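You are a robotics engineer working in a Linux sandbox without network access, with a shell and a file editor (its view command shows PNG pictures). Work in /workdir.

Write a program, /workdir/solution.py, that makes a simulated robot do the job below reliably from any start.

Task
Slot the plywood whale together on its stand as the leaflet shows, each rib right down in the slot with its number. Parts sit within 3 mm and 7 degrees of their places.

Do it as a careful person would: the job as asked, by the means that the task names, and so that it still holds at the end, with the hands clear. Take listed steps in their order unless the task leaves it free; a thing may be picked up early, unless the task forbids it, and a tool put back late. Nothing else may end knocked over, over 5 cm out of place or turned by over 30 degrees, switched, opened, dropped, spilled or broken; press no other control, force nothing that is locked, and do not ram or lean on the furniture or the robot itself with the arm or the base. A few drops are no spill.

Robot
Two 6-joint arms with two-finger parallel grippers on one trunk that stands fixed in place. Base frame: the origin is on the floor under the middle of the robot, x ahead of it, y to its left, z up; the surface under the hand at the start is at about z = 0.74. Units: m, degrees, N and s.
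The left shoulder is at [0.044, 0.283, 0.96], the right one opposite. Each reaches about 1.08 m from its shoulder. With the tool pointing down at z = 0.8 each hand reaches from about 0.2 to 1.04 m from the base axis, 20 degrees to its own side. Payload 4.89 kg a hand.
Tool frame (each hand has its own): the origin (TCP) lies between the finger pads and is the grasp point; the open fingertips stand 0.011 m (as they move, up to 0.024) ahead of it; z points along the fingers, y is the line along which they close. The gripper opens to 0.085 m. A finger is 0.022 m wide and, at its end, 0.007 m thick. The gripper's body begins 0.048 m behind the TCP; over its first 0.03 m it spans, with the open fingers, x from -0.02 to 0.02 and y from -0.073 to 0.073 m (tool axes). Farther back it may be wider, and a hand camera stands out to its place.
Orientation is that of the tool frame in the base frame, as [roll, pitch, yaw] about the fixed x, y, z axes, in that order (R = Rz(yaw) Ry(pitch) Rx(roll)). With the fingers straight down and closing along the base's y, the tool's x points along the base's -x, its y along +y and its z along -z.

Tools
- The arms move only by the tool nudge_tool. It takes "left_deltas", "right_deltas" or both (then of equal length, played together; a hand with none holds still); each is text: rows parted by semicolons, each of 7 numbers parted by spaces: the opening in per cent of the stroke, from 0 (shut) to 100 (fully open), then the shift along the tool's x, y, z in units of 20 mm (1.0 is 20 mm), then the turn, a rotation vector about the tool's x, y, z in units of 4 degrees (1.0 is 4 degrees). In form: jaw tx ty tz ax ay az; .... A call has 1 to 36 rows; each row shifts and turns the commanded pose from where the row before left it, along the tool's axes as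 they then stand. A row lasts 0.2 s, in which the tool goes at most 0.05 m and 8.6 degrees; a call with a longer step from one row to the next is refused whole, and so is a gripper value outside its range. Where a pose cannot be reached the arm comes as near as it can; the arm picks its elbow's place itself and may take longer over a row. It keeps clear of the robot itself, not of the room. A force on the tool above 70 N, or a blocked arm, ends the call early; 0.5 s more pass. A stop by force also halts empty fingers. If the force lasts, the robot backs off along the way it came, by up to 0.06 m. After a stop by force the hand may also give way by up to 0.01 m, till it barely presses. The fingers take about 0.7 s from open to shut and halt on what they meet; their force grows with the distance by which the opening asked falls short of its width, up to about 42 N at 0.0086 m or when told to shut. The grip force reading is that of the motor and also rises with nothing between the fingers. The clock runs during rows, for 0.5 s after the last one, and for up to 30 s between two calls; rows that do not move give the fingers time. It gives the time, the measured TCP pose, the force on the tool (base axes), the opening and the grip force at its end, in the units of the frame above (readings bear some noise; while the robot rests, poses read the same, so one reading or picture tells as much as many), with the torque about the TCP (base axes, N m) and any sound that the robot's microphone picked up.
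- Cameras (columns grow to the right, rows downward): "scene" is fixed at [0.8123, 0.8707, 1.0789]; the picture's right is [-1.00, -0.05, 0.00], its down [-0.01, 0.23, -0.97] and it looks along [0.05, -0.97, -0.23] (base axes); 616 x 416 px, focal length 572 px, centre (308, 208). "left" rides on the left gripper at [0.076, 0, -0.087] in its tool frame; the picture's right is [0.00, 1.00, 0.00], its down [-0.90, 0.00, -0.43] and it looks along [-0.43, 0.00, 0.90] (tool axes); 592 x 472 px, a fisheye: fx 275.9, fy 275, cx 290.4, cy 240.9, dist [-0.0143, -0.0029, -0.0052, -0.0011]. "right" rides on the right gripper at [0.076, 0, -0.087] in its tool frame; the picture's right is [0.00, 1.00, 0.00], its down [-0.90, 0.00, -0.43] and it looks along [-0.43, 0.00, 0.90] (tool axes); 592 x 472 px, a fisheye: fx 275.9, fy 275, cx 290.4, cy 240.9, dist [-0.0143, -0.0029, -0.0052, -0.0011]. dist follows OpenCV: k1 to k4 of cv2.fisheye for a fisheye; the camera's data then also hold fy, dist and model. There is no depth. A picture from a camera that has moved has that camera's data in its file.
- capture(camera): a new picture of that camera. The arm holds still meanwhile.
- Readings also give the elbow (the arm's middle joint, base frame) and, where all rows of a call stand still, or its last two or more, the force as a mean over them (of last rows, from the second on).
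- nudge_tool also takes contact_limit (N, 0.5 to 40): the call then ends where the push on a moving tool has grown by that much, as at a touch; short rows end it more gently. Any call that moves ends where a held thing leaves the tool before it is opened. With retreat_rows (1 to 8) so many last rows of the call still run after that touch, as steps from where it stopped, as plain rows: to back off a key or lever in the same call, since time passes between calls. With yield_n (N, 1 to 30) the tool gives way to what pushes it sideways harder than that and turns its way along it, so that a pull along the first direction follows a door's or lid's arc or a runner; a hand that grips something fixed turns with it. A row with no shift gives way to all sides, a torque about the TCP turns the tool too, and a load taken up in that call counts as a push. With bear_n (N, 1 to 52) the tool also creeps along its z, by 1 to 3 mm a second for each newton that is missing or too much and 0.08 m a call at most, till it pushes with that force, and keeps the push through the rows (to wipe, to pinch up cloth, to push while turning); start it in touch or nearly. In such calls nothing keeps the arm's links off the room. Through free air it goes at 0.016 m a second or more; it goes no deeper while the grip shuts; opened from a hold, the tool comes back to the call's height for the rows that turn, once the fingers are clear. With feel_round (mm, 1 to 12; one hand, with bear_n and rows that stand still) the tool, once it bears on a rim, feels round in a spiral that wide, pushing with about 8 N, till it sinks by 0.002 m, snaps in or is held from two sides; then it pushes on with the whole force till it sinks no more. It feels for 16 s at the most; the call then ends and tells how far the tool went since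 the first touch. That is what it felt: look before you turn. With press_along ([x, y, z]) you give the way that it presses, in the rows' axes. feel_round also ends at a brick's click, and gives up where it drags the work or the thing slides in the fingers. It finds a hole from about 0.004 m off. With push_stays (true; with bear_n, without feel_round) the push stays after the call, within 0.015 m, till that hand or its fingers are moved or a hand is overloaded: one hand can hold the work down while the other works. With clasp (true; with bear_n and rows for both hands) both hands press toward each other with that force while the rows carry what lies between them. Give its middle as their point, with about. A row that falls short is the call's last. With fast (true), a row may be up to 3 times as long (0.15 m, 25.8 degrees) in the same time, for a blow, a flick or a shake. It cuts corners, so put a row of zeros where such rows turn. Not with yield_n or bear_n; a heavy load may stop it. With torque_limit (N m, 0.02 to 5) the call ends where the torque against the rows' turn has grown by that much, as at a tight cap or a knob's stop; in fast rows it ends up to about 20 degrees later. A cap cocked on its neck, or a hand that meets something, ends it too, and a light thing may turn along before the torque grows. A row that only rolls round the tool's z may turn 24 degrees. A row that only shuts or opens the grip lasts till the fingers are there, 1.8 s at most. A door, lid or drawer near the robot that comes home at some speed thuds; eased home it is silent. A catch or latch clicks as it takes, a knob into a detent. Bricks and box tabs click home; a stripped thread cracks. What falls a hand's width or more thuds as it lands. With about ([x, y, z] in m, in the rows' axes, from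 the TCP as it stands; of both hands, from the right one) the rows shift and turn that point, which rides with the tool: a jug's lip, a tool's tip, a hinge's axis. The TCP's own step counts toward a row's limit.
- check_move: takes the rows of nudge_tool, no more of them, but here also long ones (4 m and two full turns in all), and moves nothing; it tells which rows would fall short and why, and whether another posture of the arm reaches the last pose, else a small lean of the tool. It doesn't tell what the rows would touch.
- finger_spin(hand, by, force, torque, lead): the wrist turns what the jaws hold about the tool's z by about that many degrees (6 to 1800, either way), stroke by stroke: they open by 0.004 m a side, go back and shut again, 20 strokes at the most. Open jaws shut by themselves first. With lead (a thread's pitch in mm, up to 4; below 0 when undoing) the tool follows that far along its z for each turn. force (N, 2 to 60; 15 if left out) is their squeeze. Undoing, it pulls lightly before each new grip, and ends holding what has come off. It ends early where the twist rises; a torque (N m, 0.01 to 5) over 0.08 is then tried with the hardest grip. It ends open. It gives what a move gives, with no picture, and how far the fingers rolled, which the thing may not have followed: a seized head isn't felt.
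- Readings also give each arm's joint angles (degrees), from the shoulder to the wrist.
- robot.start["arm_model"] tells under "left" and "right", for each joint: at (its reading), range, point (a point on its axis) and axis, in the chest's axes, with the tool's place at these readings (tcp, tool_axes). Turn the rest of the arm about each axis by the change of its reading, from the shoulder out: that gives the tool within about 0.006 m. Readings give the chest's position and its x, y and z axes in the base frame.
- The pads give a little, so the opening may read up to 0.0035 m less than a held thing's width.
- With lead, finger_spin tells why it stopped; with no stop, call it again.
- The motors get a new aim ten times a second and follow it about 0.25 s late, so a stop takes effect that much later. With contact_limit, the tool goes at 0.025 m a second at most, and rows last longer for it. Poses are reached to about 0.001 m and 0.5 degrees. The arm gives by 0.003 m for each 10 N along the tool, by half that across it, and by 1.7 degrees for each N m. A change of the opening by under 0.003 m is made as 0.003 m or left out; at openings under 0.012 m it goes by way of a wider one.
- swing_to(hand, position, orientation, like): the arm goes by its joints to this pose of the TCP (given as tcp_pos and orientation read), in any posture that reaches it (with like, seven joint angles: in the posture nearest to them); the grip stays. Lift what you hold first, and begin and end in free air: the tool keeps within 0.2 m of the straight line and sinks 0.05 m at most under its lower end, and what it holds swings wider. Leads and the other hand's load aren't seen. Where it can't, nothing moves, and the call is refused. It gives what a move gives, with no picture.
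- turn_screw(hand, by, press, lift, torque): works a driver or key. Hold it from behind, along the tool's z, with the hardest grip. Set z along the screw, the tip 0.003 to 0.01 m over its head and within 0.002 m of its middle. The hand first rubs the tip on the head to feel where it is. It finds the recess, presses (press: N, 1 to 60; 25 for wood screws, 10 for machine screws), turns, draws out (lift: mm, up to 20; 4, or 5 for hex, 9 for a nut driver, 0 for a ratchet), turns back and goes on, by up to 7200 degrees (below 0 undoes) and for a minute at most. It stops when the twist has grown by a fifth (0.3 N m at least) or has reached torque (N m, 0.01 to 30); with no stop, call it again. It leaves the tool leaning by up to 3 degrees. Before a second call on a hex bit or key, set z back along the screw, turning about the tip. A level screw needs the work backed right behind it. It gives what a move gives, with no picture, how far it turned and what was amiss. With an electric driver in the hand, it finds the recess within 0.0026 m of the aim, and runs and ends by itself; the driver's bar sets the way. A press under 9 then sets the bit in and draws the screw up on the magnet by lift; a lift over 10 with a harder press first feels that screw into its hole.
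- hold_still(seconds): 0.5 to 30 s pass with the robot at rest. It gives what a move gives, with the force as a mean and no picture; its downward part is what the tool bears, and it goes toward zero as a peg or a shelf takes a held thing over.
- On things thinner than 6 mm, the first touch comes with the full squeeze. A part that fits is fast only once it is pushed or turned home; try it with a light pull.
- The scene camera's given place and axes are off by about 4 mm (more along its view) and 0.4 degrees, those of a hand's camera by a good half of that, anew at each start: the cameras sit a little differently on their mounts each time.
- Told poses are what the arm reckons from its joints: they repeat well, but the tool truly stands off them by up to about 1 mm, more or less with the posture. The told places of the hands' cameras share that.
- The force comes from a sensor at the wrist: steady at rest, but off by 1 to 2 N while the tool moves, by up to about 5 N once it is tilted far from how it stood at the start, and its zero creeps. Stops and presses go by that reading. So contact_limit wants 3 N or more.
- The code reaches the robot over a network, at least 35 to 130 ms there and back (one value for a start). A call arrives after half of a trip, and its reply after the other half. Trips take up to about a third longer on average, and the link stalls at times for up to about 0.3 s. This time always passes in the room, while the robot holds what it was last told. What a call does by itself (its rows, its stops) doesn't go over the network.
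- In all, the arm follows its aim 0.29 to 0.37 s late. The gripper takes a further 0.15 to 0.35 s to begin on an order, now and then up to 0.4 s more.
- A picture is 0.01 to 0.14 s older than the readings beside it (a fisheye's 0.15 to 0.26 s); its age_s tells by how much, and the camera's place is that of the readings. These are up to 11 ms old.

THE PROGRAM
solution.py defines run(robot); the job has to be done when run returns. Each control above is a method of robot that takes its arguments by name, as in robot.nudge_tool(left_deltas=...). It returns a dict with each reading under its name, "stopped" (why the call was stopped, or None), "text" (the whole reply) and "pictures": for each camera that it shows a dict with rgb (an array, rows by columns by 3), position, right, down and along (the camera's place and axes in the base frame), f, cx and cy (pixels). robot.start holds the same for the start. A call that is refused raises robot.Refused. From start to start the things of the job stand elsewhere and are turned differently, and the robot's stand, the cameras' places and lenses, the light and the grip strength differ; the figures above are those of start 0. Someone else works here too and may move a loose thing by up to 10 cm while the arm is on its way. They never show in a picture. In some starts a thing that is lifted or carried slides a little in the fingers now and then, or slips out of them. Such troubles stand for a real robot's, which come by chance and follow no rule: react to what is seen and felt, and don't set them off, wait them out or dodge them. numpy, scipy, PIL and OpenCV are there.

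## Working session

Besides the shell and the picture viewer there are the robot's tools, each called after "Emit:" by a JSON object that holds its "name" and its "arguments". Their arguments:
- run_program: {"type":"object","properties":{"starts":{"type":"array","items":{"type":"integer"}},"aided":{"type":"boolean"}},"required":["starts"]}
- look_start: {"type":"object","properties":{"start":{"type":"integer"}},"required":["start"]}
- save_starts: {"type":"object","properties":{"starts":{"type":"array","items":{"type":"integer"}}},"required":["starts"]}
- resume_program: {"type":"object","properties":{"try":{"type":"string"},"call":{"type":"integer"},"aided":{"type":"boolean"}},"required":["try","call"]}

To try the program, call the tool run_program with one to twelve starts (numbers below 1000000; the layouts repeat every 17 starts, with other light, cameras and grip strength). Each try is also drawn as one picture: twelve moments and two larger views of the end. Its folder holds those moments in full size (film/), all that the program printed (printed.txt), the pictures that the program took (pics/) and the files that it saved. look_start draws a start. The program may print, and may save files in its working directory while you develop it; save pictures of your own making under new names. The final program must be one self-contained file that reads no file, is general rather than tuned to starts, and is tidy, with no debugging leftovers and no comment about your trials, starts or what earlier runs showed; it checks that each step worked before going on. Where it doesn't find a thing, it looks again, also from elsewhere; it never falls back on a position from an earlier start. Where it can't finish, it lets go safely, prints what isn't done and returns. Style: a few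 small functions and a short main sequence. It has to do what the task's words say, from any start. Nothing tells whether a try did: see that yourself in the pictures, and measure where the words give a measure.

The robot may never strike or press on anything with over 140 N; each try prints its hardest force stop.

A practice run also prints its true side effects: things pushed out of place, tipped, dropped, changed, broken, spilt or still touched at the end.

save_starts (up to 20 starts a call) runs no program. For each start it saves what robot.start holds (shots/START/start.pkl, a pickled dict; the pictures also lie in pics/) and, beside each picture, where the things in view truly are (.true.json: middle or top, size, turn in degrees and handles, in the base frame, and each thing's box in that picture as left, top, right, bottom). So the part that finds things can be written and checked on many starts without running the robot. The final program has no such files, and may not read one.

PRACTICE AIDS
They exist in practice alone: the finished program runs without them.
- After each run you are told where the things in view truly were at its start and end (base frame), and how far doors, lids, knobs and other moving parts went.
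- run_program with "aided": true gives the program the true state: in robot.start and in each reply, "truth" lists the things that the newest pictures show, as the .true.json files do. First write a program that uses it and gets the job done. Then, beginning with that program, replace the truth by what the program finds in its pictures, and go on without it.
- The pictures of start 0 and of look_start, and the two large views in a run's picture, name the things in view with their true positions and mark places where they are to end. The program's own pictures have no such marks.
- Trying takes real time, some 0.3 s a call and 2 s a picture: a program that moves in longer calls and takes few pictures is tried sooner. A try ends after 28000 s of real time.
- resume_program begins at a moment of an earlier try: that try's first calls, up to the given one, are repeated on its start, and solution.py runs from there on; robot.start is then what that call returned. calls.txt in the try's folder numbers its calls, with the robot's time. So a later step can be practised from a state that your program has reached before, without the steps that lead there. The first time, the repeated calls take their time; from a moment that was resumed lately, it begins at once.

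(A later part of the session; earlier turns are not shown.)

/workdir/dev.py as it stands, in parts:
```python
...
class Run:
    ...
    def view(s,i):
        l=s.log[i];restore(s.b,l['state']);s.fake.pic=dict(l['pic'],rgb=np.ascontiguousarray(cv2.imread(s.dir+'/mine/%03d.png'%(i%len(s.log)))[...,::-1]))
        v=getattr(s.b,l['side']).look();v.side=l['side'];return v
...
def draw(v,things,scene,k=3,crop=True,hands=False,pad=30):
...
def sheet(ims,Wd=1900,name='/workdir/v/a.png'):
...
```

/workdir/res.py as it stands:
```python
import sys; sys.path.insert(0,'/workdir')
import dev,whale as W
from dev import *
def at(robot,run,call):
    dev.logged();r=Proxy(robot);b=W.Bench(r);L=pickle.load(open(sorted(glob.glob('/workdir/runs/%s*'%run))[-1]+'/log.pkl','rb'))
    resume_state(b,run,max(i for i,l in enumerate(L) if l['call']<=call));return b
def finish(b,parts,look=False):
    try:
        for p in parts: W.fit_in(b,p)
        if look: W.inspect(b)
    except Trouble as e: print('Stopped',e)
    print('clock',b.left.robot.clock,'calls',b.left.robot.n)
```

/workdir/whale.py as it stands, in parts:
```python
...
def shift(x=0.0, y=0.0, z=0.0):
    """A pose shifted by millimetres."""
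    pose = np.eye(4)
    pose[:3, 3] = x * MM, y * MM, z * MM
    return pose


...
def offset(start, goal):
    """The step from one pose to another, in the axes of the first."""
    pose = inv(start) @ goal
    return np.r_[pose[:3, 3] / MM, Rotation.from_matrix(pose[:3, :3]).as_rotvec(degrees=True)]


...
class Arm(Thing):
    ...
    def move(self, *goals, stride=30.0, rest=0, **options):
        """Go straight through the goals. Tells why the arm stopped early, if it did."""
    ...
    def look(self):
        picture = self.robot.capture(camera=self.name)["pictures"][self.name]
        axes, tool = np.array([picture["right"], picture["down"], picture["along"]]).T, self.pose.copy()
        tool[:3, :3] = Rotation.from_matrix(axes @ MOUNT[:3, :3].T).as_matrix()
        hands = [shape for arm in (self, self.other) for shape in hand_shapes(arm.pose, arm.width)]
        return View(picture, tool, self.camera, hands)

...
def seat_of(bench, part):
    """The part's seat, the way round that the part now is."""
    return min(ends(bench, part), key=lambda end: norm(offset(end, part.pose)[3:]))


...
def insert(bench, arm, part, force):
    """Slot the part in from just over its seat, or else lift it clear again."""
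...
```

```bash
cd /workdir; cat > t6.py <<'E'
from dev import *
R=Run(sys.argv[1]);b=R.b;ims=[]
for i in range(len(R.log)):
    v=R.view(i);ims.append(draw(v,[b.fluke],b.scene,k=1.6,pad=90))
sheet(ims,Wd=1600)
E
python t6.py 039
```

```text
(no output)
```

View /workdir/v/a.png

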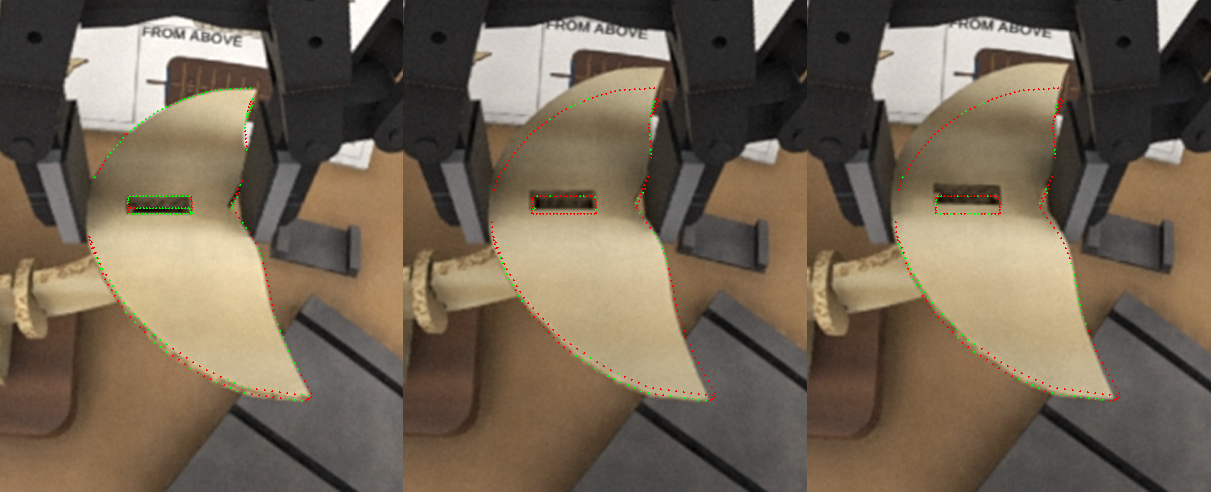

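```bash
cd /workdir; cat > solution.py <<'E'
import sys; sys.path.insert(0,'/workdir')
from res import *
def run(robot):
    b=at(robot,'038_start108',446);arm=b.right;arm.jaw=0;b.left.jaw=0;p=b.fluke;seat=W.seat_of(b,p)
    r=b.left.robot;print(robot.start['text'][:900])
    def st(t): 
        g={k:v for k,v in r.last.items() if 'grip' in k};v=arm.look();T=[x for x in r.last.get('truth',[]) if x['name']=='tail fluke']
        print(t,offset(seat,p.pose)[:3],'w %.1f'%arm.width,'F',arm.force,list(g.values()),T and T[0]['centre'])
    for k in range(5):
        print(arm.move(shift(z=-1.5)@arm.aim,stride=1.5,rest=2));st('down')
    print(arm.move(shift(z=10)@arm.aim,stride=2,rest=2));st('up')
    for k in range(5):
        print(arm.move(shift(z=-2.5)@arm.aim,stride=1.5,rest=2));st('down')
E
```

```text
(no output)
```

Emit:
{"name": "resume_program", "arguments": {"try": "038_start108", "call": 446, "aided": true}}

```text
start 108: the program ran to its end; ended at 953 s after 22 calls; force stops 0; side effects: wh spine is still touched; wh fluke is still touched; picture: runs/040_start108/film.png
truly, at the start (base frame, m): whale stand middle [0.778, -0.079, 0.752], turned -78.0 degrees; forked post middle [0.672, 0.261, 0.788], turned 1.0 degrees; forked post middle [0.7, -0.33, 0.788], turned -27.0 degrees; whale spine middle [0.95, -0.025, 0.798], turned -84.0 degrees; whale rib middle [0.822, 0.24, 0.793], turned 1.0 degrees; whale rib middle [0.794, -0.476, 0.791], turned -27.0 degrees; whale rib middle [0.771, -0.355, 0.788], turned -27.0 degrees; whale rib middle [0.748, 0.139, 0.785], turned 1.0 degrees; whale rib middle [0.843, -0.38, 0.782], turned -27.0 degrees; whale rib middle [0.823, 0.131, 0.778], turned 1.0 degrees; whale rib middle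 [0.724, -0.448, 0.775], turned -27.0 degrees; whale rib middle [0.747, 0.244, 0.771], turned 1.0 degrees; whale rib middle [0.659, -0.41, 0.768], turned -27.0 degrees; whale rib middle [0.672, 0.188, 0.764], turned 1.0 degrees; water spout middle [0.673, 0.121, 0.779], turned 1.0 degrees; tail fluke middle [0.928, -0.36, 0.757], turned -2.0 degrees
truly, at the end (base frame, m): whale stand middle [0.779, -0.079, 0.752], turned -78.0 degrees; forked post middle [0.76, 0.01, 0.792], turned -78.0 degrees; forked post middle [0.798, -0.168, 0.792], turned -78.0 degrees; whale spine middle [0.782, -0.094, 0.849], turned -78.0 degrees; whale rib middle [0.757, 0.023, 0.839], turned -78.0 degrees; whale rib middle [0.762, -0.002, 0.837], turned -78.0 degrees; whale rib middle [0.767, -0.028, 0.835], turned -78.0 degrees; whale rib middle [0.773, -0.053, 0.832], turned 102.0 degrees; whale rib middle [0.778, -0.079, 0.829], turned -78.0 degrees; whale rib middle [0.784, -0.104, 0.828], turned 102.0 degrees; whale rib middle [0.79, -0.13, 0.828], turned -78.0 degrees; whale rib middle [0.795, -0.155, 0.831], turned 102.0 degrees; whale rib middle [0.801, -0.18, 0.835], turned 102.0 degrees; whale rib middle [0.806, -0.206, 0.842], turned -78.0 degrees; water spout middle [0.751, 0.05, 0.885], turned -78.0 degrees; tail fluke middle [0.817, -0.269, 0.906], turned -77.0 degrees
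clock: 935.5
left_tcp_pos: [0.7635, -0.0215, 0.9022]
left_orientation: [-179.9, 0.6, -167.5]
left_wrist_force: [0.7, 1.6, 20.4]
left_still pressing with: 20
left_moment: [0.0, 0.22, 0.01]
left_width: 0.0
left_grip_force: 17.7
left_joint angles: [22.9, 51.9, 0.0, 49.9, 102.3, 90.2, 35.4]
left_elbow: [0.365, 0.2841, 1.2219]
right_tcp_pos: [0.8158, -0.2632, 0.9283]
right_orientation: [179.8, -0.5, -167.8]
right_wrist_force: [0.5, 0.4, -1.0]
right_moment: [-0.08, 0.08, 0.0]
right_width: 0.0464
right_grip_force: 22.1
right_joint angles: [1.7, 42.1, 0.0, 63.4, 104.9, 89.9, -10.5]
right_elbow: [0.3441, -0.405, 1.275]
right joints allow a turn about the tool's z of: [180.0, -160.0]
chest position: [-0.0006, 0.0, 0.9601]
chest axes: [[1.0, 0.0, 0.0005], [0.0, 1.0, 0.0], [-0.0005, 0.0, 1.0]]
None
down [ 2.79 -0.18 16.54] w 46.4 F [ 0.   0.5 -0.7] [17.8, 21.9] [0.817, -0.269, 0.909]
None
down [ 2.76 -1.19 14.74] w 46.4 F [ 0.3  0.5 -0.8] [17.4, 21.9] [0.817, -0.268, 0.907]
None
down [ 2.12 -0.24 13.75] w 46.4 F [-0.2 -0.4  2.9] [18.2, 22.0] [0.818, -0.269, 0.906]
None
down [ 2.74 -0.36 12.34] w 46.4 F [ 0.6  0.1 -0.1] [17.5, 21.9] [0.817, -0.269, 0.906]
None
down [ 2.37 -1.09 10.14] w 46.7 F [ 1.   0.3 -0.5] [17.9, 21.6] [0.817, -0.268, 0.906]
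None
up [ 2.37 -0.72 19.44] w 46.7 F [ 0.3  0.2 -1.1] [18.2, 21.5] [0.817, -0.269, 0.916]
None
down [ 2.51 -0.53 17.14] w 46.7 F [ 0.3  0.4 -0.9] [17.9, 21.3] [0.817, -0.269, 0.913]
None
down [ 2.82 -0.49 14.64] w 46.7 F [ 0.2  0.6 -0.4] [18.1, 22.0] [0.817, -0.269, 0.911]
None
down [ 2.8  -0.07 12.65] w 46.7 F [ 0.4  0.5 -0.5] [17.7, 21.5] [0.817, -0.269, 0.909]
None
down [ 2.21 -0.85 10.34] w 46.7 F [ 0.2  0.8 -0.8] [18.2, 22.3] [0.817, -0.268, 0.906]
None
down [ 2.78 -0.56  8.24] w 46.7 F [ 0.6 -0.2 -0.1] [17.9, 21.9] [0.817, -0.269, 0.906]
```

```bash
cd /workdir && ls && wc -l src/*.py && cat build.sh && cat ed.py && cat full.py && cat dev.py && cat res.py && cat rep.py
```

```text
__pycache__
ang.py
ba.py
body.py
build.sh
cal4.pkl
cal_008.pkl
cal_011.pkl
cal_s18.pkl
cal_s19.pkl
cal_s20.pkl
cal_s21.pkl
cal_s22.pkl
cal_s23.pkl
cal_s24.pkl
cal_s25.pkl
col.py
core.py
det.py
dev.py
ed.py
ev.py
fit.py
full.py
fx.py
kin.py
leaf.py
m.py
models.py
mot.py
o1.txt
o2.txt
old
ov.py
ov2.py
pics
reach.py
reach2.py
rect.py
ref.py
rep.py
res.py
rig.py
runs
shape.py
shape2.py
shots
slides.py
solution.py
spine.pkl
src
start0
t1.py
t2.py
t3.py
t4.py
t5.py
t6.py
t7.py
t8.py
t9.py
top.py
tr.py
v
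whale.py
  270 src/a_geom.py
  155 src/b_vision.py
  111 src/c_arm.py
  116 src/d_bench.py
  215 src/e_find.py
  127 src/f_grip.py
  435 src/g_job.py
 1429 total
#!/bin/sh
cd /workdir && cat src/[a-z]_*.py > whale.py && python -c "import whale"
def sub(f,a,b):
    f='/workdir/'+(f if '.' in f else 'src/'+[n for n in __import__('os').listdir('/workdir/src') if n.startswith(f+'_')][0])
    s=open(f).read(); assert s.count(a)==1,(f,a,s.count(a)); open(f,'w').write(s.replace(a,b))
import sys; sys.path.insert(0,'/workdir')
import dev,whale
def run(robot):
    dev.logged(); whale.run(dev.Proxy(robot))
"""development helpers: logging, truth, drawing"""
import sys,os,pickle,json,glob,time
sys.path.insert(0,'/workdir')
import whale as W
from whale import *
np.set_printoptions(precision=2,suppress=True,linewidth=200)
def dprint(*a):
    with open('dev.txt','a') as f: print(*a,file=f)
class Proxy:
    def __init__(s,robot):
        s._r=robot;s.start=robot.start;s.Refused=robot.Refused;s.raw=None;s.n=0;s.note(robot.start)
    def note(s,o):
        s.last=o;s.clock=o.get('clock',s.__dict__.get('clock',0))
        if o.get('truth'): s.raw=o['truth']
    def __getattr__(s,k):
        f=getattr(s._r,k)
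        def g(**kw):
            o=f(**kw);s.n+=1;s.note(o)
            if o.get('stopped') and 'contact_limit' not in kw: dprint('   #',s.n,k,'STOPPED',o['stopped'][:150])
            return o
        return g
def allthings(b): return [b.stand,*b.racks,b.holder,b.cradle,*b.parts]
def seats(b): return [p.seat for p in b.parts]
def state(b):
    nodes=allthings(b)+list(b.arms)+seats(b)
    return dict(things=[(nodes.index(t.base) if t.base in nodes else None,None if t.local is None else t.local.copy(),t.play) for t in nodes],
                arms=[(a.width,a.jaw,a.aim.copy(),a.camera.local.copy()) for a in b.arms])
def restore(b,st):
    nodes=allthings(b)+list(b.arms)+seats(b);b.slack=OF_VIEW
    for t,(k,l,*pl) in zip(nodes,st['things']): t.play=pl[0] if pl else t.play;t.base=None if k is None else nodes[k];t.local=None if l is None else l.copy()
    for a,(w,j,aim,m) in zip(b.arms,st['arms']): a.width,a.jaw,a.aim,a.camera.local=w,j,aim.copy(),m.copy()
LOG=[];B=[None]
def instrument():
    look=W.Arm.look;init=W.Bench.__init__
    def binit(s,robot): init(s,robot);B[0]=s
    def dlook(s):
        v=look(s);r=s.robot;v.index=len(LOG)
        LOG.append(dict(side=s.name,call=r.n,pic={k:x for k,x in v.picture.items() if k!='rgb'},state=state(B[0]),truth=r.last.get('truth'),who=[f.name for f in __import__('traceback').extract_stack()[-5:-1]]))
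        os.makedirs('mine',exist_ok=True);cv2.imwrite('mine/%03d.png'%v.index,v.picture['rgb'][...,::-1]);pickle.dump(LOG,open('log.pkl','wb'))
        return v
    W.Arm.look=dlook;W.Bench.__init__=binit
class Fake:
    start=pickle.load(open('/workdir/shots/0/start.pkl','rb'))
    def capture(s,camera): return {'pictures':{camera:s.pic}}
class Run:
    def __init__(s,d):
        s.dir=d if os.path.isdir(d) else sorted(glob.glob('/workdir/runs/%s*'%d))[-1]
        s.log=pickle.load(open(s.dir+'/log.pkl','rb'));s.fake=Fake();s.b=Bench(s.fake)
    def view(s,i):
        l=s.log[i];restore(s.b,l['state']);s.fake.pic=dict(l['pic'],rgb=np.ascontiguousarray(cv2.imread(s.dir+'/mine/%03d.png'%(i%len(s.log)))[...,::-1]))
        v=getattr(s.b,l['side']).look();v.side=l['side'];return v
def upright(x,y,z,yaw): return shift(x*1e3,y*1e3,z*1e3)@turn(z=yaw)@turn(x=90)
def from_truth(b,T):
    """rough poses from a list of truth things"""
    g=lambda n:[t for t in T if t['name']==n]
    t=g('whale stand')[0];b.stand.local=shift(*np.multiply(t['centre'],1e3))@turn(z=t['yaw'])
    t=g('whale spine')[0];c=t['centre'];b.holder.local=upright(c[0],c[1],.746,t['yaw'])@shift(-78)@turn(y=90)
    b.spine.base=b.holder;b.spine.play=(.3,1,3,1,.3,1);b.spine.local=turn(y=-90)@shift(78-17.6,26.2)@turn(z=-3.5)
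    t=g('tail fluke')[0]
    b.cradle.local=shift(t['centre'][0]*1e3,t['centre'][1]*1e3,740)@turn(z=t['yaw']-90)@shift(y=1.5)@turn(x=90)
    items=[(b.ribs[int(np.argmin([abs(t['size'][2]*1e3-h) for w,h in RIB_SIZES]))],t) for t in g('whale rib')]+[(b.spout,g('water spout')[0])]
    items+=list(zip(b.posts,sorted(g('forked post'),key=lambda t:-t['centre'][1])))
    for rack,ref,(gx,gy) in zip(b.racks,(b.ribs[3],b.ribs[2]),((0,-50),(0,49.5))):
        t=[t for p,t in items if p is ref][0];rack.local=upright(*t['centre'][:2],.746,t['yaw'])@shift(-gx,0,gy)
    for p,t in items:
        rack=min(b.racks,key=lambda r:norm(r.pose[:2,3]-t['centre'][:2]));q=apply(inv(rack.pose),np.array(t['centre']))*1e3
        p.base=rack;p.play=IN_GROOVE;p.local=shift(min(GROOVES,key=lambda x:abs(x-q[0])),-p.plate.low[1]*1e3,q[2])@turn(y=-90)
def truth_of(i):
    T={}
    for c in ['scene','left','right']:
        for t in json.load(open(f'/workdir/shots/{i%17}/pics/000_{c}.true.json'))['things']: T[(t['name'],tuple(t['centre']))]=t
    return list(T.values())
def draw(v,things,scene,k=3,crop=True,hands=False,pad=30):
    im=cv2.resize(v.picture['rgb'][...,::-1],None,fx=k,fy=k,interpolation=cv2.INTER_CUBIC);A=[np.zeros((0,2))]
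    dot=lambda p,c:cv2.circle(im,tuple(np.int32(((p+.5)*k-.5)*16)),16 if k>1.6 else 8,c,-1,shift=4)
    for t in things:
        _,px,nm,_=seen_edges(v,t,scene);off,w=edge_offsets(v,px,nm,3);A.append(px)
        for p,o,ww in zip(px,off,w): dot(p,(0,255,0) if abs(o)<.8 and ww>.3 else (0,0,255))
    if hands:
        for plate,pose in v.hands:
            for p in v.project(apply(pose,plate.points)): dot(p,(255,255,0))
    A=np.vstack(A)*k
    if crop and not len(A): return im[:40,:40].copy()
    if crop and len(A): lo=np.maximum(A.min(0)-pad,0).astype(int);hi=(A.max(0)+pad).astype(int);im=im[lo[1]:hi[1],lo[0]:hi[0]]
    return np.ascontiguousarray(im[::-1,::-1])
def sheet(ims,Wd=1900,name='/workdir/v/a.png'):
    rows=[];cur=[]
    for im in ims:
        if cur and sum(i.shape[1] for i in cur)+im.shape[1]>Wd: rows.append(cur);cur=[]
        cur.append(im)
    rows.append(cur);out=np.zeros((sum(max(i.shape[0] for i in r) for r in rows),max(sum(i.shape[1] for i in r) for r in rows),3),np.uint8);y=0
    for r in rows:
        x=0
        for i in r: out[y:y+i.shape[0],x:x+i.shape[1]]=i;x+=i.shape[1]
        y+=max(i.shape[0] for i in r)
    cv2.imwrite(name,out)
def show(T): return str((T[:3,3]*1e3).round(1))+' yaw %.2f'%heading(T[:3,0])+' zrow '+str(np.degrees(np.arcsin(T[2,:3].clip(-1,1))).round(1))
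def my_start(): return int(os.getcwd().split('start')[-1])
def shape_residuals(V,thing,scene,span=5):
    """local points, local outward direction, outward miss in mm, weight"""
    out=[]
    for v in V:
        P,px,nm,sl=seen_edges(v,thing,scene);m,w=edge_offsets(v,px,nm,span)
        out.append(np.c_[apply(inv(thing.pose),P)*1e3,sl@thing.pose[:3,:3]*1e-3,m,w])
    return np.vstack(out)
def load_cal(n,count=12):
    R=Run(n);V=[R.view(i) for i in range(count)];st,L=pickle.load(open('/workdir/cal_%s.pkl'%n,'rb'));restore(R.b,st)
    for v,l in zip(V,L): v.local=l
    return R.b,V
def resume_state(b,run,i):
    """the things as they were known at picture i of an earlier run; the arms as they are now"""
    log=pickle.load(open(sorted(glob.glob('/workdir/runs/%s*'%run))[-1]+'/log.pkl','rb'))
    now=[(a.local.copy(),a.width) for a in b.arms];restore(b,log[i]['state'])
    for a,(l,w) in zip(b.arms,now): a.local,a.aim,a.width=l,l.copy(),w
def wrap(name,after=None,before=None,owner=W):
    f=getattr(owner,name)
    def g(*a,**k):
        pre=before(*a,**k) if before else None
        try: r=f(*a,**k)
        except Trouble as e:
            if after: after(pre,'TROUBLE %s'%e,*a,**k)
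            raise
        if after: after(pre,r,*a,**k)
        return r
    setattr(owner,name,g)
def truth_near(b,t):
    T=b.left.robot.last.get('truth') or getattr(b.left.robot,'raw',None) or []
    key=dict(post='forked post',rib='whale rib',spine='whale spine',spout='water spout',fluke='tail fluke',stand='whale stand').get(t.name.split()[0])
    T=[x for x in T if x['name']==key and 'centre' in x]
    if not T or not t.known: return ''
    x=min(T,key=lambda x:norm(t.middle-x['centre']));return 'vs truth %s'%((t.middle-x['centre'])*1e3).round(0)
def logged():
    instrument();n=lambda:'#%d'%B[0].left.robot.n;f1=lambda v:' '.join('%.1f'%x for x in v)
    def conf(pre,r,b,views,things,*a,**k):
        t=things[0];d=np.r_[(t.local-pre)[:3,3]*1e3,Rotation.from_matrix((t.local@inv(pre))[:3,:3]).as_rotvec(degrees=True)]
        dprint('  confirm',n(),[v.index for v in views],*['%s %s'%(x.name,'/'.join('%.2f'%match([v],x,b.scene) for v in views)) for x in things],'moved',f1(d),r or '',
               'SEAT '+f1(offset(W.seat_of(b,t),t.pose)) if t in b.parts and t.rides_on(b.stand) else '')
    wrap('confirm',conf,lambda b,views,things,*a,**k:things[0].local)
    wrap('choose_grip',lambda pre,r,b,p,final=True:r and dprint('  grip','' if final else 'PROVISIONAL','%s swing %s at %s lean %.0f spare %.0f width %.0f closing %.0f'%(r.arm.name,swing_and_yaw(p.pose@r.take).round(0),(r.hold[:3,3]*1e3).round(0),norm(offset(r.hold,r.take)[3:]),r.arm.spare_reach(p.pose@r.take),r.width,heading(r.hold[:3,1]))))
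    wrap('find_slipped',lambda pre,r,b,v,p,s:r and dprint('  SLIPPED',f1(offset(pre,p.local))),lambda b,v,p,s:p.local)
    wrap('find_astray',lambda pre,r,b,v,p:dprint('  ASTRAY',p.name,r,*([show(p.pose),'match %.2f'%match(v,p,b.scene),truth_near(b,p)] if r else [])))
    wrap('put_down',lambda pre,r,b,p,*a:dprint('  PUT_DOWN',n(),r or show(p.pose)))
    wrap('hold_out',lambda pre,r,b,p:dprint('  HOLD_OUT',n(),r or show(p.pose),swing_and_yaw(p.base.pose).round()))
    wrap('grasp',lambda pre,r,arm,pose,w:r is True or dprint('  GRASP FAILED',n(),r))
    wrap('recover',None,lambda b,p,t:dprint('  RECOVER',n(),t))
    wrap('sweep',lambda pre,r,arm,p,seat,e:dprint('    SWEEP',n(),r or '',' '.join(SW)),lambda *a:SW.clear())
    wrap('fit_in',lambda pre,r,b,p:r and dprint('  GAVE UP',n(),r),lambda b,p:dprint(p.name,n(),'t=%.0f'%B[0].left.robot.clock,time.strftime('%H:%M:%S')))
    wrap('pick',lambda pre,r,b,p:dprint('  picked',n(),r or '%s F %s w %.1f'%(p.base.name,f1(p.base.force),p.base.width)))
    wrap('place',lambda pre,r,b,p:dprint('  placed',n(),r if isinstance(r,str) else '','stand',show(b.stand.pose)[:34]))
    wrap('push_home',lambda pre,r,b,p:dprint('  PUSH_HOME',n(),r))
    SW=[]
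    wrap('bear_down',lambda pre,r,arm,f,*a,**k:SW.append(('|' if k.get('rest')==8 else '')+'%.1f'%height_over(B[0].fluke.seat.pose,B[0].fluke)) if f in (4,10) else dprint('    BEAR',f,n(),'went',f1((arm.pose-pre)[:3,3]*1e3),'F',f1(arm.force),'swing',f1(swing_and_yaw(arm.pose))),lambda arm,*a,**k:arm.pose.copy())
    wrap('inspect',lambda pre,r,b:dprint('inspect',n(),r if isinstance(r,str) else [p.name for p in r],*['\n   %s %s'%(p.name,f1(offset(W.seat_of(b,p),p.pose))) for p in b.parts]))
    wrap('lower',lambda pre,r,arm,p,seat,h:dprint('    lower',n(),f1(pre),'->',f1(offset(seat,p.pose)[:3]),'F',f1(arm.force),r),lambda arm,p,seat,h:offset(seat,p.pose))
    wrap('survey',lambda pre,r,b,*a:dprint('survey',n(),r or '',[f1(offset(MOUNT,a.camera.local)) for a in b.arms],'missing',[t.name for t in allthings(b) if not t.known]))
    wrap('find_on_table',lambda pre,r,b,views,t,*a:dprint('  find',t.name,r,show(t.pose)[:34] if t.known else '',truth_near(b,W.cue_for(b,t))))
    mv=W.Arm.move;trace=[]
    def move(a,*g,**k):
        r=mv(a,*g,**k);trace.append((a.pose[2,3],a.force.copy()));return r
    W.Arm.move=move
    wrap('press',lambda pre,r,arm,depth,*a,**k:dprint('    press',n(),' '.join('%.1f:%.0f'%((z-pre)*1e3+depth,f[2]) for z,f in trace),'side %.0f'%max(norm(f[:2]) for z,f in trace)),lambda arm,*a,**k:trace.clear() or arm.pose[2,3])
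import sys; sys.path.insert(0,'/workdir')
import dev,whale as W
from dev import *
def at(robot,run,call):
    dev.logged();r=Proxy(robot);b=W.Bench(r);L=pickle.load(open(sorted(glob.glob('/workdir/runs/%s*'%run))[-1]+'/log.pkl','rb'))
    resume_state(b,run,max(i for i,l in enumerate(L) if l['call']<=call));return b
def finish(b,parts,look=False):
    try:
        for p in parts: W.fit_in(b,p)
        if look: W.inspect(b)
    except Trouble as e: print('Stopped',e)
    print('clock',b.left.robot.clock,'calls',b.left.robot.n)
import sys,glob,re
for d in sorted(sum([glob.glob('runs/%s*'%a) for a in sys.argv[1:]],[])):
    print('==',d);cur=''
    for l in open(d+'/dev.txt'):
        m=re.match(r'^(post \d|rib \d+|spine|spout|fluke) #',l)
        if m: cur=m[1]
        if re.search(r'RECOVER|ASTRAY|SLIPPED|GAVE|PUSH|HOLD_OUT|FAILED|SWEEP|DROP|^survey.*(TROUBLE|missing \[.+\])|^inspect.*\[.+\]|STOPPED(?!.*sank and)',l): print('  ',cur,'|',l.strip()[:int(__import__('os').environ.get('W',150))])
```

```bash
cd /workdir && cat src/a_*.py src/b_*.py
```

```text
"""Slot the plywood whale together on its stand.

Every thing is modelled as a flat outline with a thickness. The hand cameras find the things by colour and
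then fit these models to the edges in their pictures. One hand carries a part over its place, both cameras
measure part and place together, and the part is lowered by feel. Poses are 4 x 4 matrices in metres;
outlines and small steps are in millimetres and degrees.
"""
import collections
import contextlib
import copy
import functools
import itertools

import cv2
import numpy as np
from numpy.linalg import inv, norm
from scipy.ndimage import gaussian_filter1d, map_coordinates
from scipy.spatial.transform import Rotation

MM = 1e-3
TABLE = 0.74
ON_TABLE, IN_GROOVE = (6, 6, 0.1, 0.01, 0.01, 3), (0.2, 0.3, 3, 0.6, 0.3, 1)
IN_HOLDER, IN_CRADLE = (0.3, 1, 3, 1, 0.3, 1), (2, 0.1, 2, 0.1, 2, 0.1)
IN_HAND, IN_SEAT, ASTRAY = (4, 1, 4, 2, 3, 2), (1, 1, 1, 1, 1, 1), (4, 4, 4, 5, 5, 5)
OF_MOUNT, OF_VIEW = (3, 3, 3, 0.4, 0.4, 0.4), (0.4, 0.4, 0.4, 0.08, 0.08, 0.08)
RANDOM = np.random.default_rng(0)


class Trouble(Exception):
    """A step did not work out."""


class Missing(Trouble):
    """A thing is not where it was thought to be."""


# ---------------------------------------------------------------- poses

def shift(x=0.0, y=0.0, z=0.0):
    """A pose shifted by millimetres."""
    pose = np.eye(4)
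    pose[:3, 3] = x * MM, y * MM, z * MM
    return pose


def turn(x=0.0, y=0.0, z=0.0):
    """A pose turned by a rotation vector in degrees."""
    pose = np.eye(4)
    pose[:3, :3] = cv2.Rodrigues(np.radians([x, y, z], dtype=float))[0]
    return pose


def nudged(poses, steps):
    """One or many poses shifted and turned about their own origins, by steps in the outer axes."""
    poses = poses + np.zeros((*steps.shape[:-1], 4, 4))
    poses[..., :3, :3] = Rotation.from_rotvec(steps[..., 3:], degrees=True).as_matrix() @ poses[..., :3, :3]
    poses[..., :3, 3] += steps[..., :3] * MM
    return poses


def about(point, pose):
    """The same turn about another point."""
    return shift(*point / MM) @ pose @ shift(*-point / MM)


def offset(start, goal):
    """The step from one pose to another, in the axes of the first."""
    pose = inv(start) @ goal
    return np.r_[pose[:3, 3] / MM, Rotation.from_matrix(pose[:3, :3]).as_rotvec(degrees=True)]


def near(pose, other, distance, angle):
    step = offset(pose, other)
    return norm(step[:3]) < distance and norm(step[3:]) < angle


def apply(pose, points):
    return points @ pose[:3, :3].T + pose[:3, 3]


def apply_each(poses, points):
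    return points @ poses[:, :3, :3].swapaxes(1, 2) + poses[:, None, :3, 3]


def unit(vectors):
    return vectors / (norm(vectors, axis=-1, keepdims=True) + 1e-12)


def heading(direction):
    return np.degrees(np.arctan2(direction[1], direction[0]))


# ---------------------------------------------------------------- shapes

class Plate:
    """An outline in the x-y plane, with holes, drawn out to both sides along z."""

    CELL, RIM = 0.25 * MM, 40 * MM

    def __init__(self, outline, thick=6.0, holes=(), creases=False, spacing=2.0):
        loops = [np.array(loop, float) * MM for loop in (outline, *holes)]
        self.half = thick * MM / 2
        self.low, self.high = np.r_[loops[0].min(0), -self.half], np.r_[loops[0].max(0), self.half]
        self.centre, self.radius = (self.low + self.high) / 2, norm(self.high - self.low) / 2
        self.corner = self.low[:2] - self.RIM
        mask = np.zeros(((self.high - self.low + 2 * self.RIM)[1::-1] / self.CELL).astype(int), np.uint8)
        cv2.fillPoly(mask, [np.int32((loop - self.corner) / self.CELL * 16) for loop in loops], 1, shift=4)
        self.field = (cv2.distanceTransform(1 - mask, cv2.DIST_L2, 5)
                      - cv2.distanceTransform(mask, cv2.DIST_L2, 5)) * self.CELL
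        self.balance = np.r_[np.argwhere(mask).mean(0)[::-1] * self.CELL + self.corner, 0]
        rows = list(self.edges(loops[0], 1, creases, spacing * MM))
        rows += [row for loop in loops[1:] for row in self.edges(loop, -1, True, MM)]
        self.points, self.along, self.face_a, self.face_b, self.crease = map(np.array, zip(*rows))

    def edges(self, loop, sense, creases, spacing):
        """Edge points: place, direction, the two faces' normals, and if the edge shows between those faces."""
        z = np.array([0, 0, 1.0])
        loop = np.c_[loop, np.zeros(len(loop))]
        sides = np.roll(loop, -1, 0) - loop
        outward = np.cross(unit(sides), z) * sense * np.sign(np.cross(loop, sides)[:, 2].sum())

        def shares(length):
            count = int(np.ceil(length / spacing))
            return (np.arange(count) + 0.5) / count

        for k, (corner, side) in enumerate(zip(loop, sides)):
            for share, face in itertools.product(shares(norm(side)), (z, -z)):
                yield corner + share * side + face * self.half, unit(side), face, outward[k], creases
            if outward[k - 1] @ side < 0:
                sharp = creases and outward[k - 1] @ outward[k] < 0.5
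                for share in shares(2 * self.half):
                    yield corner + z * self.half * (2 * share - 1), z, outward[k - 1], outward[k], sharp

    def flat_distance(self, points):
        """How far points lie outside the outline; below zero inside it."""
        cells = ((points[..., :2] - self.corner) / self.CELL + 0.5).astype(int)
        rows, columns = self.field.shape
        return self.field[cells[..., 1].clip(0, rows - 1), cells[..., 0].clip(0, columns - 1)]

    def distance(self, points):
        flat, deep = self.flat_distance(points), abs(points[..., 2]) - self.half
        return np.where((flat > 0) & (deep > 0), np.hypot(flat, deep), np.maximum(flat, deep))

    def hit(self, eye, rays):
        """How far each ray goes till it enters the plate; infinite if it misses."""
        ends = (np.array([self.low, self.high])[:, None] - eye) / (rays + 1e-12)
        enter, leave = np.maximum(ends.min(0).max(1), 30 * MM), ends.max(0).min(1)
        depth = np.full(len(rays), np.inf)
        through = np.flatnonzero(leave > enter)
        if len(through):
            steps = enter[through, None] + (leave - enter)[through, None] * np.linspace(0.001, 0.999, 32)
            inside = self.flat_distance(eye + steps[..., None] * rays[through, None]) < 0
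            depth[through] = np.where(inside, steps, np.inf).min(1)
        return depth


def gap(shapes, others):
    """The least distance in mm, up to 40, between two lists of (plate, pose)."""
    least = Plate.RIM
    for (a, pose_a), (b, pose_b) in itertools.product(shapes, others):
        if norm(apply(pose_a, a.centre) - apply(pose_b, b.centre)) - a.radius - b.radius < least:
            relative = inv(pose_a) @ pose_b
            least = min(least, a.distance(apply(relative, b.points)).min(),
                        b.distance(apply(inv(relative), a.points)).min())
    return least / MM


def clearance(shapes, others):
    """The same, with the table top counted among the others."""
    return min(gap(shapes, others), *((apply(pose, plate.points)[:, 2].min() - TABLE) / MM for plate, pose in shapes))


class Thing:
    """Something that rides on its base, as a rib does on a rack, a hand or the spine.

    Its play tells how far it may be off its local pose, along and about the axes of the base. Its rest is
    how it lies on the table, its seat is where it belongs in the whale, and its home is where it was laid out.
    """

    def __init__(self, name, plate=None, base=None, local=None, colour="ply lit", rest=shift(z=3)):
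        self.name, self.plate, self.base, self.local, self.play = name, plate, base, local, ON_TABLE
        self.colour, self.rest, self.seat, self.home, self.last_seen = colour, rest, None, None, None

    @property
    def known(self):
        return self.local is not None and (self.base is None or self.base.known)

    @property
    def pose(self):
        return self.base.pose @ self.local if self.base else self.local

    @property
    def shape(self):
        return self.plate, self.pose

    @property
    def middle(self):
        return apply(self.pose, self.plate.centre)

    def rides_on(self, other):
        return self is other or bool(self.base and self.base.rides_on(other))

    def put(self, base, local, play):
        self.base, self.local, self.play = base, local, play

    def forget(self):
        self.last_seen, self.local = self.middle if self.known else self.last_seen, None


# ---------------------------------------------------------------- the kit's outlines

def mirrored(half):
    return [*half, *[(-x, y) for x, y in half[::-1] if x]]


def box(left, right, bottom, top):
    return [(left, bottom), (right, bottom), (right, top), (left, top)]


def slot(x, end, first, second):
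    """A slot for 6 mm ply with a chamfered mouth, whose lips lie at the heights first and second."""
    way = np.sign(first - end)
    neck = way * min(way * first, way * second) - way * 4.8
    return [(x + way * dx, y) for dx, y in
            ((5.1, first), (3.15, neck), (3.15, end), (-3.15, end), (-3.15, neck), (-5.1, second))]


def rib_outline(width, height):
    """The origin is the end of the slot."""
    angles = np.radians(np.arange(-90, 91, 6))
    xs = width / 2 * np.cos(angles).clip(1e-9) ** 0.84
    ys = height * (0.535 * np.sign(angles) * abs(np.sin(angles)) ** 0.84 - 0.035)
    bottom = -height / 2
    return mirrored([(3.15, 0), (3.15, bottom + 4.5), (5.2, bottom), (max(np.interp(bottom, ys, xs), 5.5), bottom),
                     *[(x, y) for x, y in zip(xs[:-1], ys) if y > bottom + 0.3 and x > 6], (0, -bottom)])


def stand_outline():
    angles = np.radians(np.arange(0, 91, 15))
    corner = np.c_[115 + 20 * np.cos(angles), 32 + 20 * np.sin(angles)]
    return np.r_[corner, corner[::-1] * [-1, 1], -corner, corner[::-1] * [1, -1]]


def grooved(half_width, grooves):
    """The section of a rack; the origin is on the floor of the grooves."""
    cuts = [(x + dx, y) for x in grooves[::-1] for dx, y in ((3.3, 14), (3.3, 0), (-3.3, 0), (-3.3, 14))]
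    return [(-half_width, -6), (half_width, -6), (half_width, 14), *cuts, (-half_width, 14)]


RIB_SIZES = [(96, 94), (89, 90), (81.5, 85), (74, 78), (67, 71), (60, 64), (53, 58), (46, 51), (39, 44), (32, 37)]
# The spine's slots from the head on, the spout's first: place, end, and the heights of the two lips.
SLOTS = [(-131.5, 44.0, 64.0, 61.0), (-103.6, 18.0, 63.5, 64.7), (-77.5, 16.4, 59.2, 60.8), (-51.5, 13.6, 54.1, 56.0),
         (-25.5, 10.6, 48.1, 50.4), (0.5, 8.2, 42.1, 44.4), (26.5, 6.9, 37.6, 39.1), (52.5, 7.2, 34.7, 35.6),
         (78.5, 9.8, 34.3, 34.6), (104.5, 14.4, 35.7, 35.3), (130.5, 20.8, 38.9, 37.9)]
POST_AT, NOTCH_HEIGHT, TENON_AT = 91, 58, (186.5, 68.6)
SPINE = [(-168.4, 19.4), (-167.1, 4.8), (-163.1, -7.6), (-154.1, -18.8), (-144.9, -24.6), (-130.4, -27.6),
         *slot(-POST_AT, 0, -27.6, -27.6), (-20.6, -27.5), (19, -25.3), (48.5, -21.3), (68.9, -16.8),
         *slot(POST_AT, 0, -11.9, -9), (117.4, -1.5), (138.2, 7), (156.6, 15.6), (175.6, 27.4), (188.1, 39.2),
         (197.6, 52.6), (201, 66.3), (201, 68.6), (195.5, 68.6), (195.5, 78.8), (193.5, 82.8), (179.5, 82.8),
         (177.5, 78.8), (177.5, 68.6), (171.5, 68.6), (167.9, 60.1), (162.8, 53.4), (154.5, 47.4), (144.5, 42.5),
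         *[point for cut in SLOTS[::-1] for point in slot(*cut)], (-146.1, 56.9), (-155.8, 49.7), (-163.4, 39.6),
         (-166.8, 29)]
POST = mirrored([(12, -15), (12, 0), (23, 0), (23, 5), (16, 21), (14, 66), (12, 70), (5, 70), (3.15, 65), (3.15, 57)])
SPOUT = mirrored([(3.15, 0), (3.15, -8.3), (5.3, -12.9), (11.8, -12.9), (11, 13), (11.4, 19.7), (12.4, 24.1),
                  (14.9, 26.5), (19, 27.6), (21.4, 27.1), (24.3, 24.3), (25.8, 24.2), (27.9, 27.8), (27.9, 33.1),
                  (25, 38.4), (21.1, 41.5), (18.5, 41.7), (12.3, 39.9), (10, 40.1), (7, 47), (0, 53)])
FLUKE = mirrored([(0, -21), (10, -19.8), (20, -15.7), (30, -10), (40, -1), (48, 10), (53, 20), (56, 37), (45, 32),
                  (34, 29), (20, 28), (12, 26.3), (0, 20.5)])
CRADLE = mirrored([(33, 0), (33, 14), (24, 14), (24, 4.5)])
GROOVES = (-75, 0, 75)


# ---------------------------------------------------------------- fitting outlines to pictures

WIDE, FINE = (8, 6, 4, 3, 2, 2), (4, 3, 2, 2)


class View(Thing):
    """A fisheye picture, with the pose of its camera and the shapes of the hands at that moment."""

    def __init__(self, picture, tool, camera, hands):
        super().__init__("view", None, Thing("tool", local=tool), camera.local)
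        self.picture, self.camera, self.hands = picture, camera, hands
        self.rgb = picture["rgb"].astype(np.float32)
        self.centre, self.focal = np.array([picture["cx"], picture["cy"]]), np.array([picture["f"], picture["fy"]])

    def project(self, points):
        own = apply(inv(self.pose), points)
        across = np.hypot(own[..., 0], own[..., 1]) + 1e-12
        angle = np.minimum(np.arctan2(across, own[..., 2]), 1.35)
        scale = angle * np.polyval([*self.picture["dist"][::-1], 1], angle ** 2) / across
        return own[..., :2] * scale[..., None] * self.focal + self.centre

    def shows(self, pixels):
        inside = (pixels > 5) & (pixels < np.array(self.rgb.shape[1::-1]) - 6)
        return inside.all(-1) & (norm(pixels - self.centre, axis=-1) < 278)


def sample(image, pixels):
    """An image's values at pixel places; zero outside it."""
    flat = pixels.reshape(-1, 2).astype(np.float32)
    padded = np.resize(flat, (len(flat) // 1024 + 1, 1024, 2))
    values = cv2.remap(image, padded, None, cv2.INTER_LINEAR).reshape(-1, *image.shape[2:])
    return values[:len(flat)].reshape(*pixels.shape[:-1], *image.shape[2:])


def hidden(eye, points, shapes, slack):
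    """Which points lie more than slack behind any of the shapes."""
    rays, reach = unit(points - eye), norm(points - eye, axis=1)
    covered = np.zeros(len(points), bool)
    for plate, pose in shapes:
        covered |= plate.hit(apply(inv(pose), eye), rays @ pose[:3, :3]) < reach - slack
    return covered


def seen_edges(view, thing, scene):
    """The thing's edge points that show: places, pixels, normals in the picture, and pixels per metre along those."""
    plate, pose, eye = thing.plate, thing.pose, view.pose[:3, 3]
    sight = unit(apply(inv(pose), eye) - plate.points)
    a, b = (sight * plate.face_a).sum(1), (sight * plate.face_b).sum(1)
    chosen = ((a * b < 0) | (plate.crease & (a > 0) & (b > 0))) & (abs((sight * plate.along).sum(1)) < 0.95)
    points, along = apply(pose, plate.points[chosen]), plate.along[chosen] @ pose[:3, :3].T
    across = unit(np.cross(along, points - eye))
    across *= np.sign((across @ pose[:3, :3] * (plate.face_a + plate.face_b)[chosen]).sum(1))[:, None]
    pixels = view.project(points)
    others = view.hands + [other.shape for other in scene if other is not thing]
    margin = across * norm(points - eye, axis=1)[:, None] * 0.008
    good = view.shows(pixels) & ~hidden(eye, points + 0.5 * MM * across, [thing.shape] + others, 1.5 * MM)
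    for side in (margin, -margin):
        good[good] = ~hidden(eye, (points + side)[good], others, 5 * MM)
    points, pixels, along, across = points[good], pixels[good], along[good], across[good]
    normals = unit(view.project(points + along * 1e-5) - pixels)[:, ::-1] * [1, -1]
    slopes = ((view.project(points[:, None] + np.eye(3) * 1e-5) - pixels[:, None]) * normals[:, None]).sum(2) / 1e-5
    outward = np.sign((slopes * across).sum(1))[:, None]
    return points, pixels, normals * outward, slopes * outward


def edge_offsets(view, pixels, normals, span):
    """For each edge point the likeliest edge within span: its offset in pixels and a weight for its strength."""
    steps = np.arange(-span - 2, span + 2.1, 0.5)
    tangents = normals[:, ::-1] * [1, -1]
    spots = (pixels[:, None, None] + steps[:, None, None] * normals[:, None, None]
             + np.array([-1.5, 0, 1.5])[:, None] * tangents[:, None, None])
    strength = norm(gaussian_filter1d(sample(view.rgb, spots).mean(2), 1.6, axis=1, order=1), axis=2)
    before, here, after, steps = strength[:, 3:-5], strength[:, 4:-4], strength[:, 5:-3], steps[4:-4]
    score = here * ((here >= before) & (here > after)) * np.exp(-2 * (steps / span) ** 2)
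    at = np.arange(len(score)), score.argmax(1)
    fine = 0.25 * (before[at] - after[at]) / np.minimum(before[at] - 2 * here[at] + after[at], -1e-6)
    return steps[at[1]] + fine.clip(-0.25, 0.25), (score[at] > 0) * here[at] ** 2 / (here[at] ** 2 + 4)


def levers(node, points, slopes):
    """Pixels by which edge points move for each mm and degree that the node is nudged."""
    axes = node.base.pose[:3, :3] if node.base else np.eye(3)
    return np.c_[slopes @ axes * MM, np.radians(np.cross(points - node.pose[:3, 3], slopes) @ axes)]


def fit(views, things, scene, freedoms, spans=WIDE):
    """Nudge groups of things and views, each within its spread, till the things' edges match the pictures."""
    stiffness = np.diag(1 / np.square([spread for _, spread in freedoms]).ravel())
    total = np.zeros(len(stiffness))
    for span in spans:
        rows, misses, weights = [], [], []
        for view, thing in itertools.product(views, things):
            points, pixels, normals, slopes = seen_edges(view, thing, scene)
            miss, weight = edge_offsets(view, pixels, normals, span)
            row = np.zeros((len(points), len(freedoms), 6))
            for k, (nodes, _) in enumerate(freedoms):
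                for node in nodes:
                    if node is view or thing.rides_on(node):
                        row[:, k] += levers(node, points, -slopes if node is view else slopes)
            rows.append(row.reshape(-1, len(total)))
            misses.append(miss)
            weights.append(weight)
        rows, misses, weights = map(np.concatenate, (rows, misses, weights))
        step = np.zeros(len(total))
        for _ in range(6):
            trust = 0.5 * weights / (1 + (4 * (misses - rows @ step) / span) ** 2) ** 2
            step = np.linalg.solve(rows.T * trust @ rows + stiffness, rows.T * trust @ misses - stiffness @ total)
        total += step
        for (nodes, _), share in zip(freedoms, step.reshape(-1, 6)):
            for node in nodes:
                node.local = nudged(node.local, share)


def match(views, thing, scene):
    """The share of the thing's visible edge points that lie on an edge in the pictures."""
    hits = []
    for view in views:
        _, pixels, normals, _ = seen_edges(view, thing, scene)
        miss, weight = edge_offsets(view, pixels, normals, 3)
        hits.extend(weight * (abs(miss) < 1))
    return np.sum(hits) / max(len(hits), 25)


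def sketch(views, plate, poses):
    """A quick measure, for each of many poses, of how well the plate's outline lies on edges in the pictures."""
    few, total = slice(None, None, len(plate.points) // 150 | 1), 0
    for view in views:
        sight = unit((inv(poses) @ view.pose[:, 3])[:, None, :3] - plate.points[few])
        outline = (sight * plate.face_a[few]).sum(2) * (sight * plate.face_b[few]).sum(2) < 0
        across = unit(np.cross(plate.along[few], sight)) * 1.2 * MM
        a, b = (sample(view.rgb, view.project(apply_each(poses, plate.points[few] + side))) for side in (across, -across))
        total += (outline * (1 - 20 / (norm(a - b, axis=2) + 20))).sum(1) / outline.sum(1)
    return total / len(views)


def climb(score, poses, count, spreads):
    """Improve the best of many poses by random steps of these spreads. Gives them back, the best first."""
    poses = poses[np.argsort(-score(poses))[:count]]
    best = score(poses)
    for spread in spreads:
        trials = nudged(poses, RANDOM.normal(size=(len(poses), 6)) * spread)
        scores = score(trials)
        better = scores > best
        poses[better], best[better] = trials[better], scores[better]
    return poses[np.argsort(-best)]


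def distinct(poses, count):
    kept = []
    for pose in poses:
        if len(kept) < count and not any(near(pose, other, 3, 5) for other in kept):
            kept.append(pose)
    return kept
```

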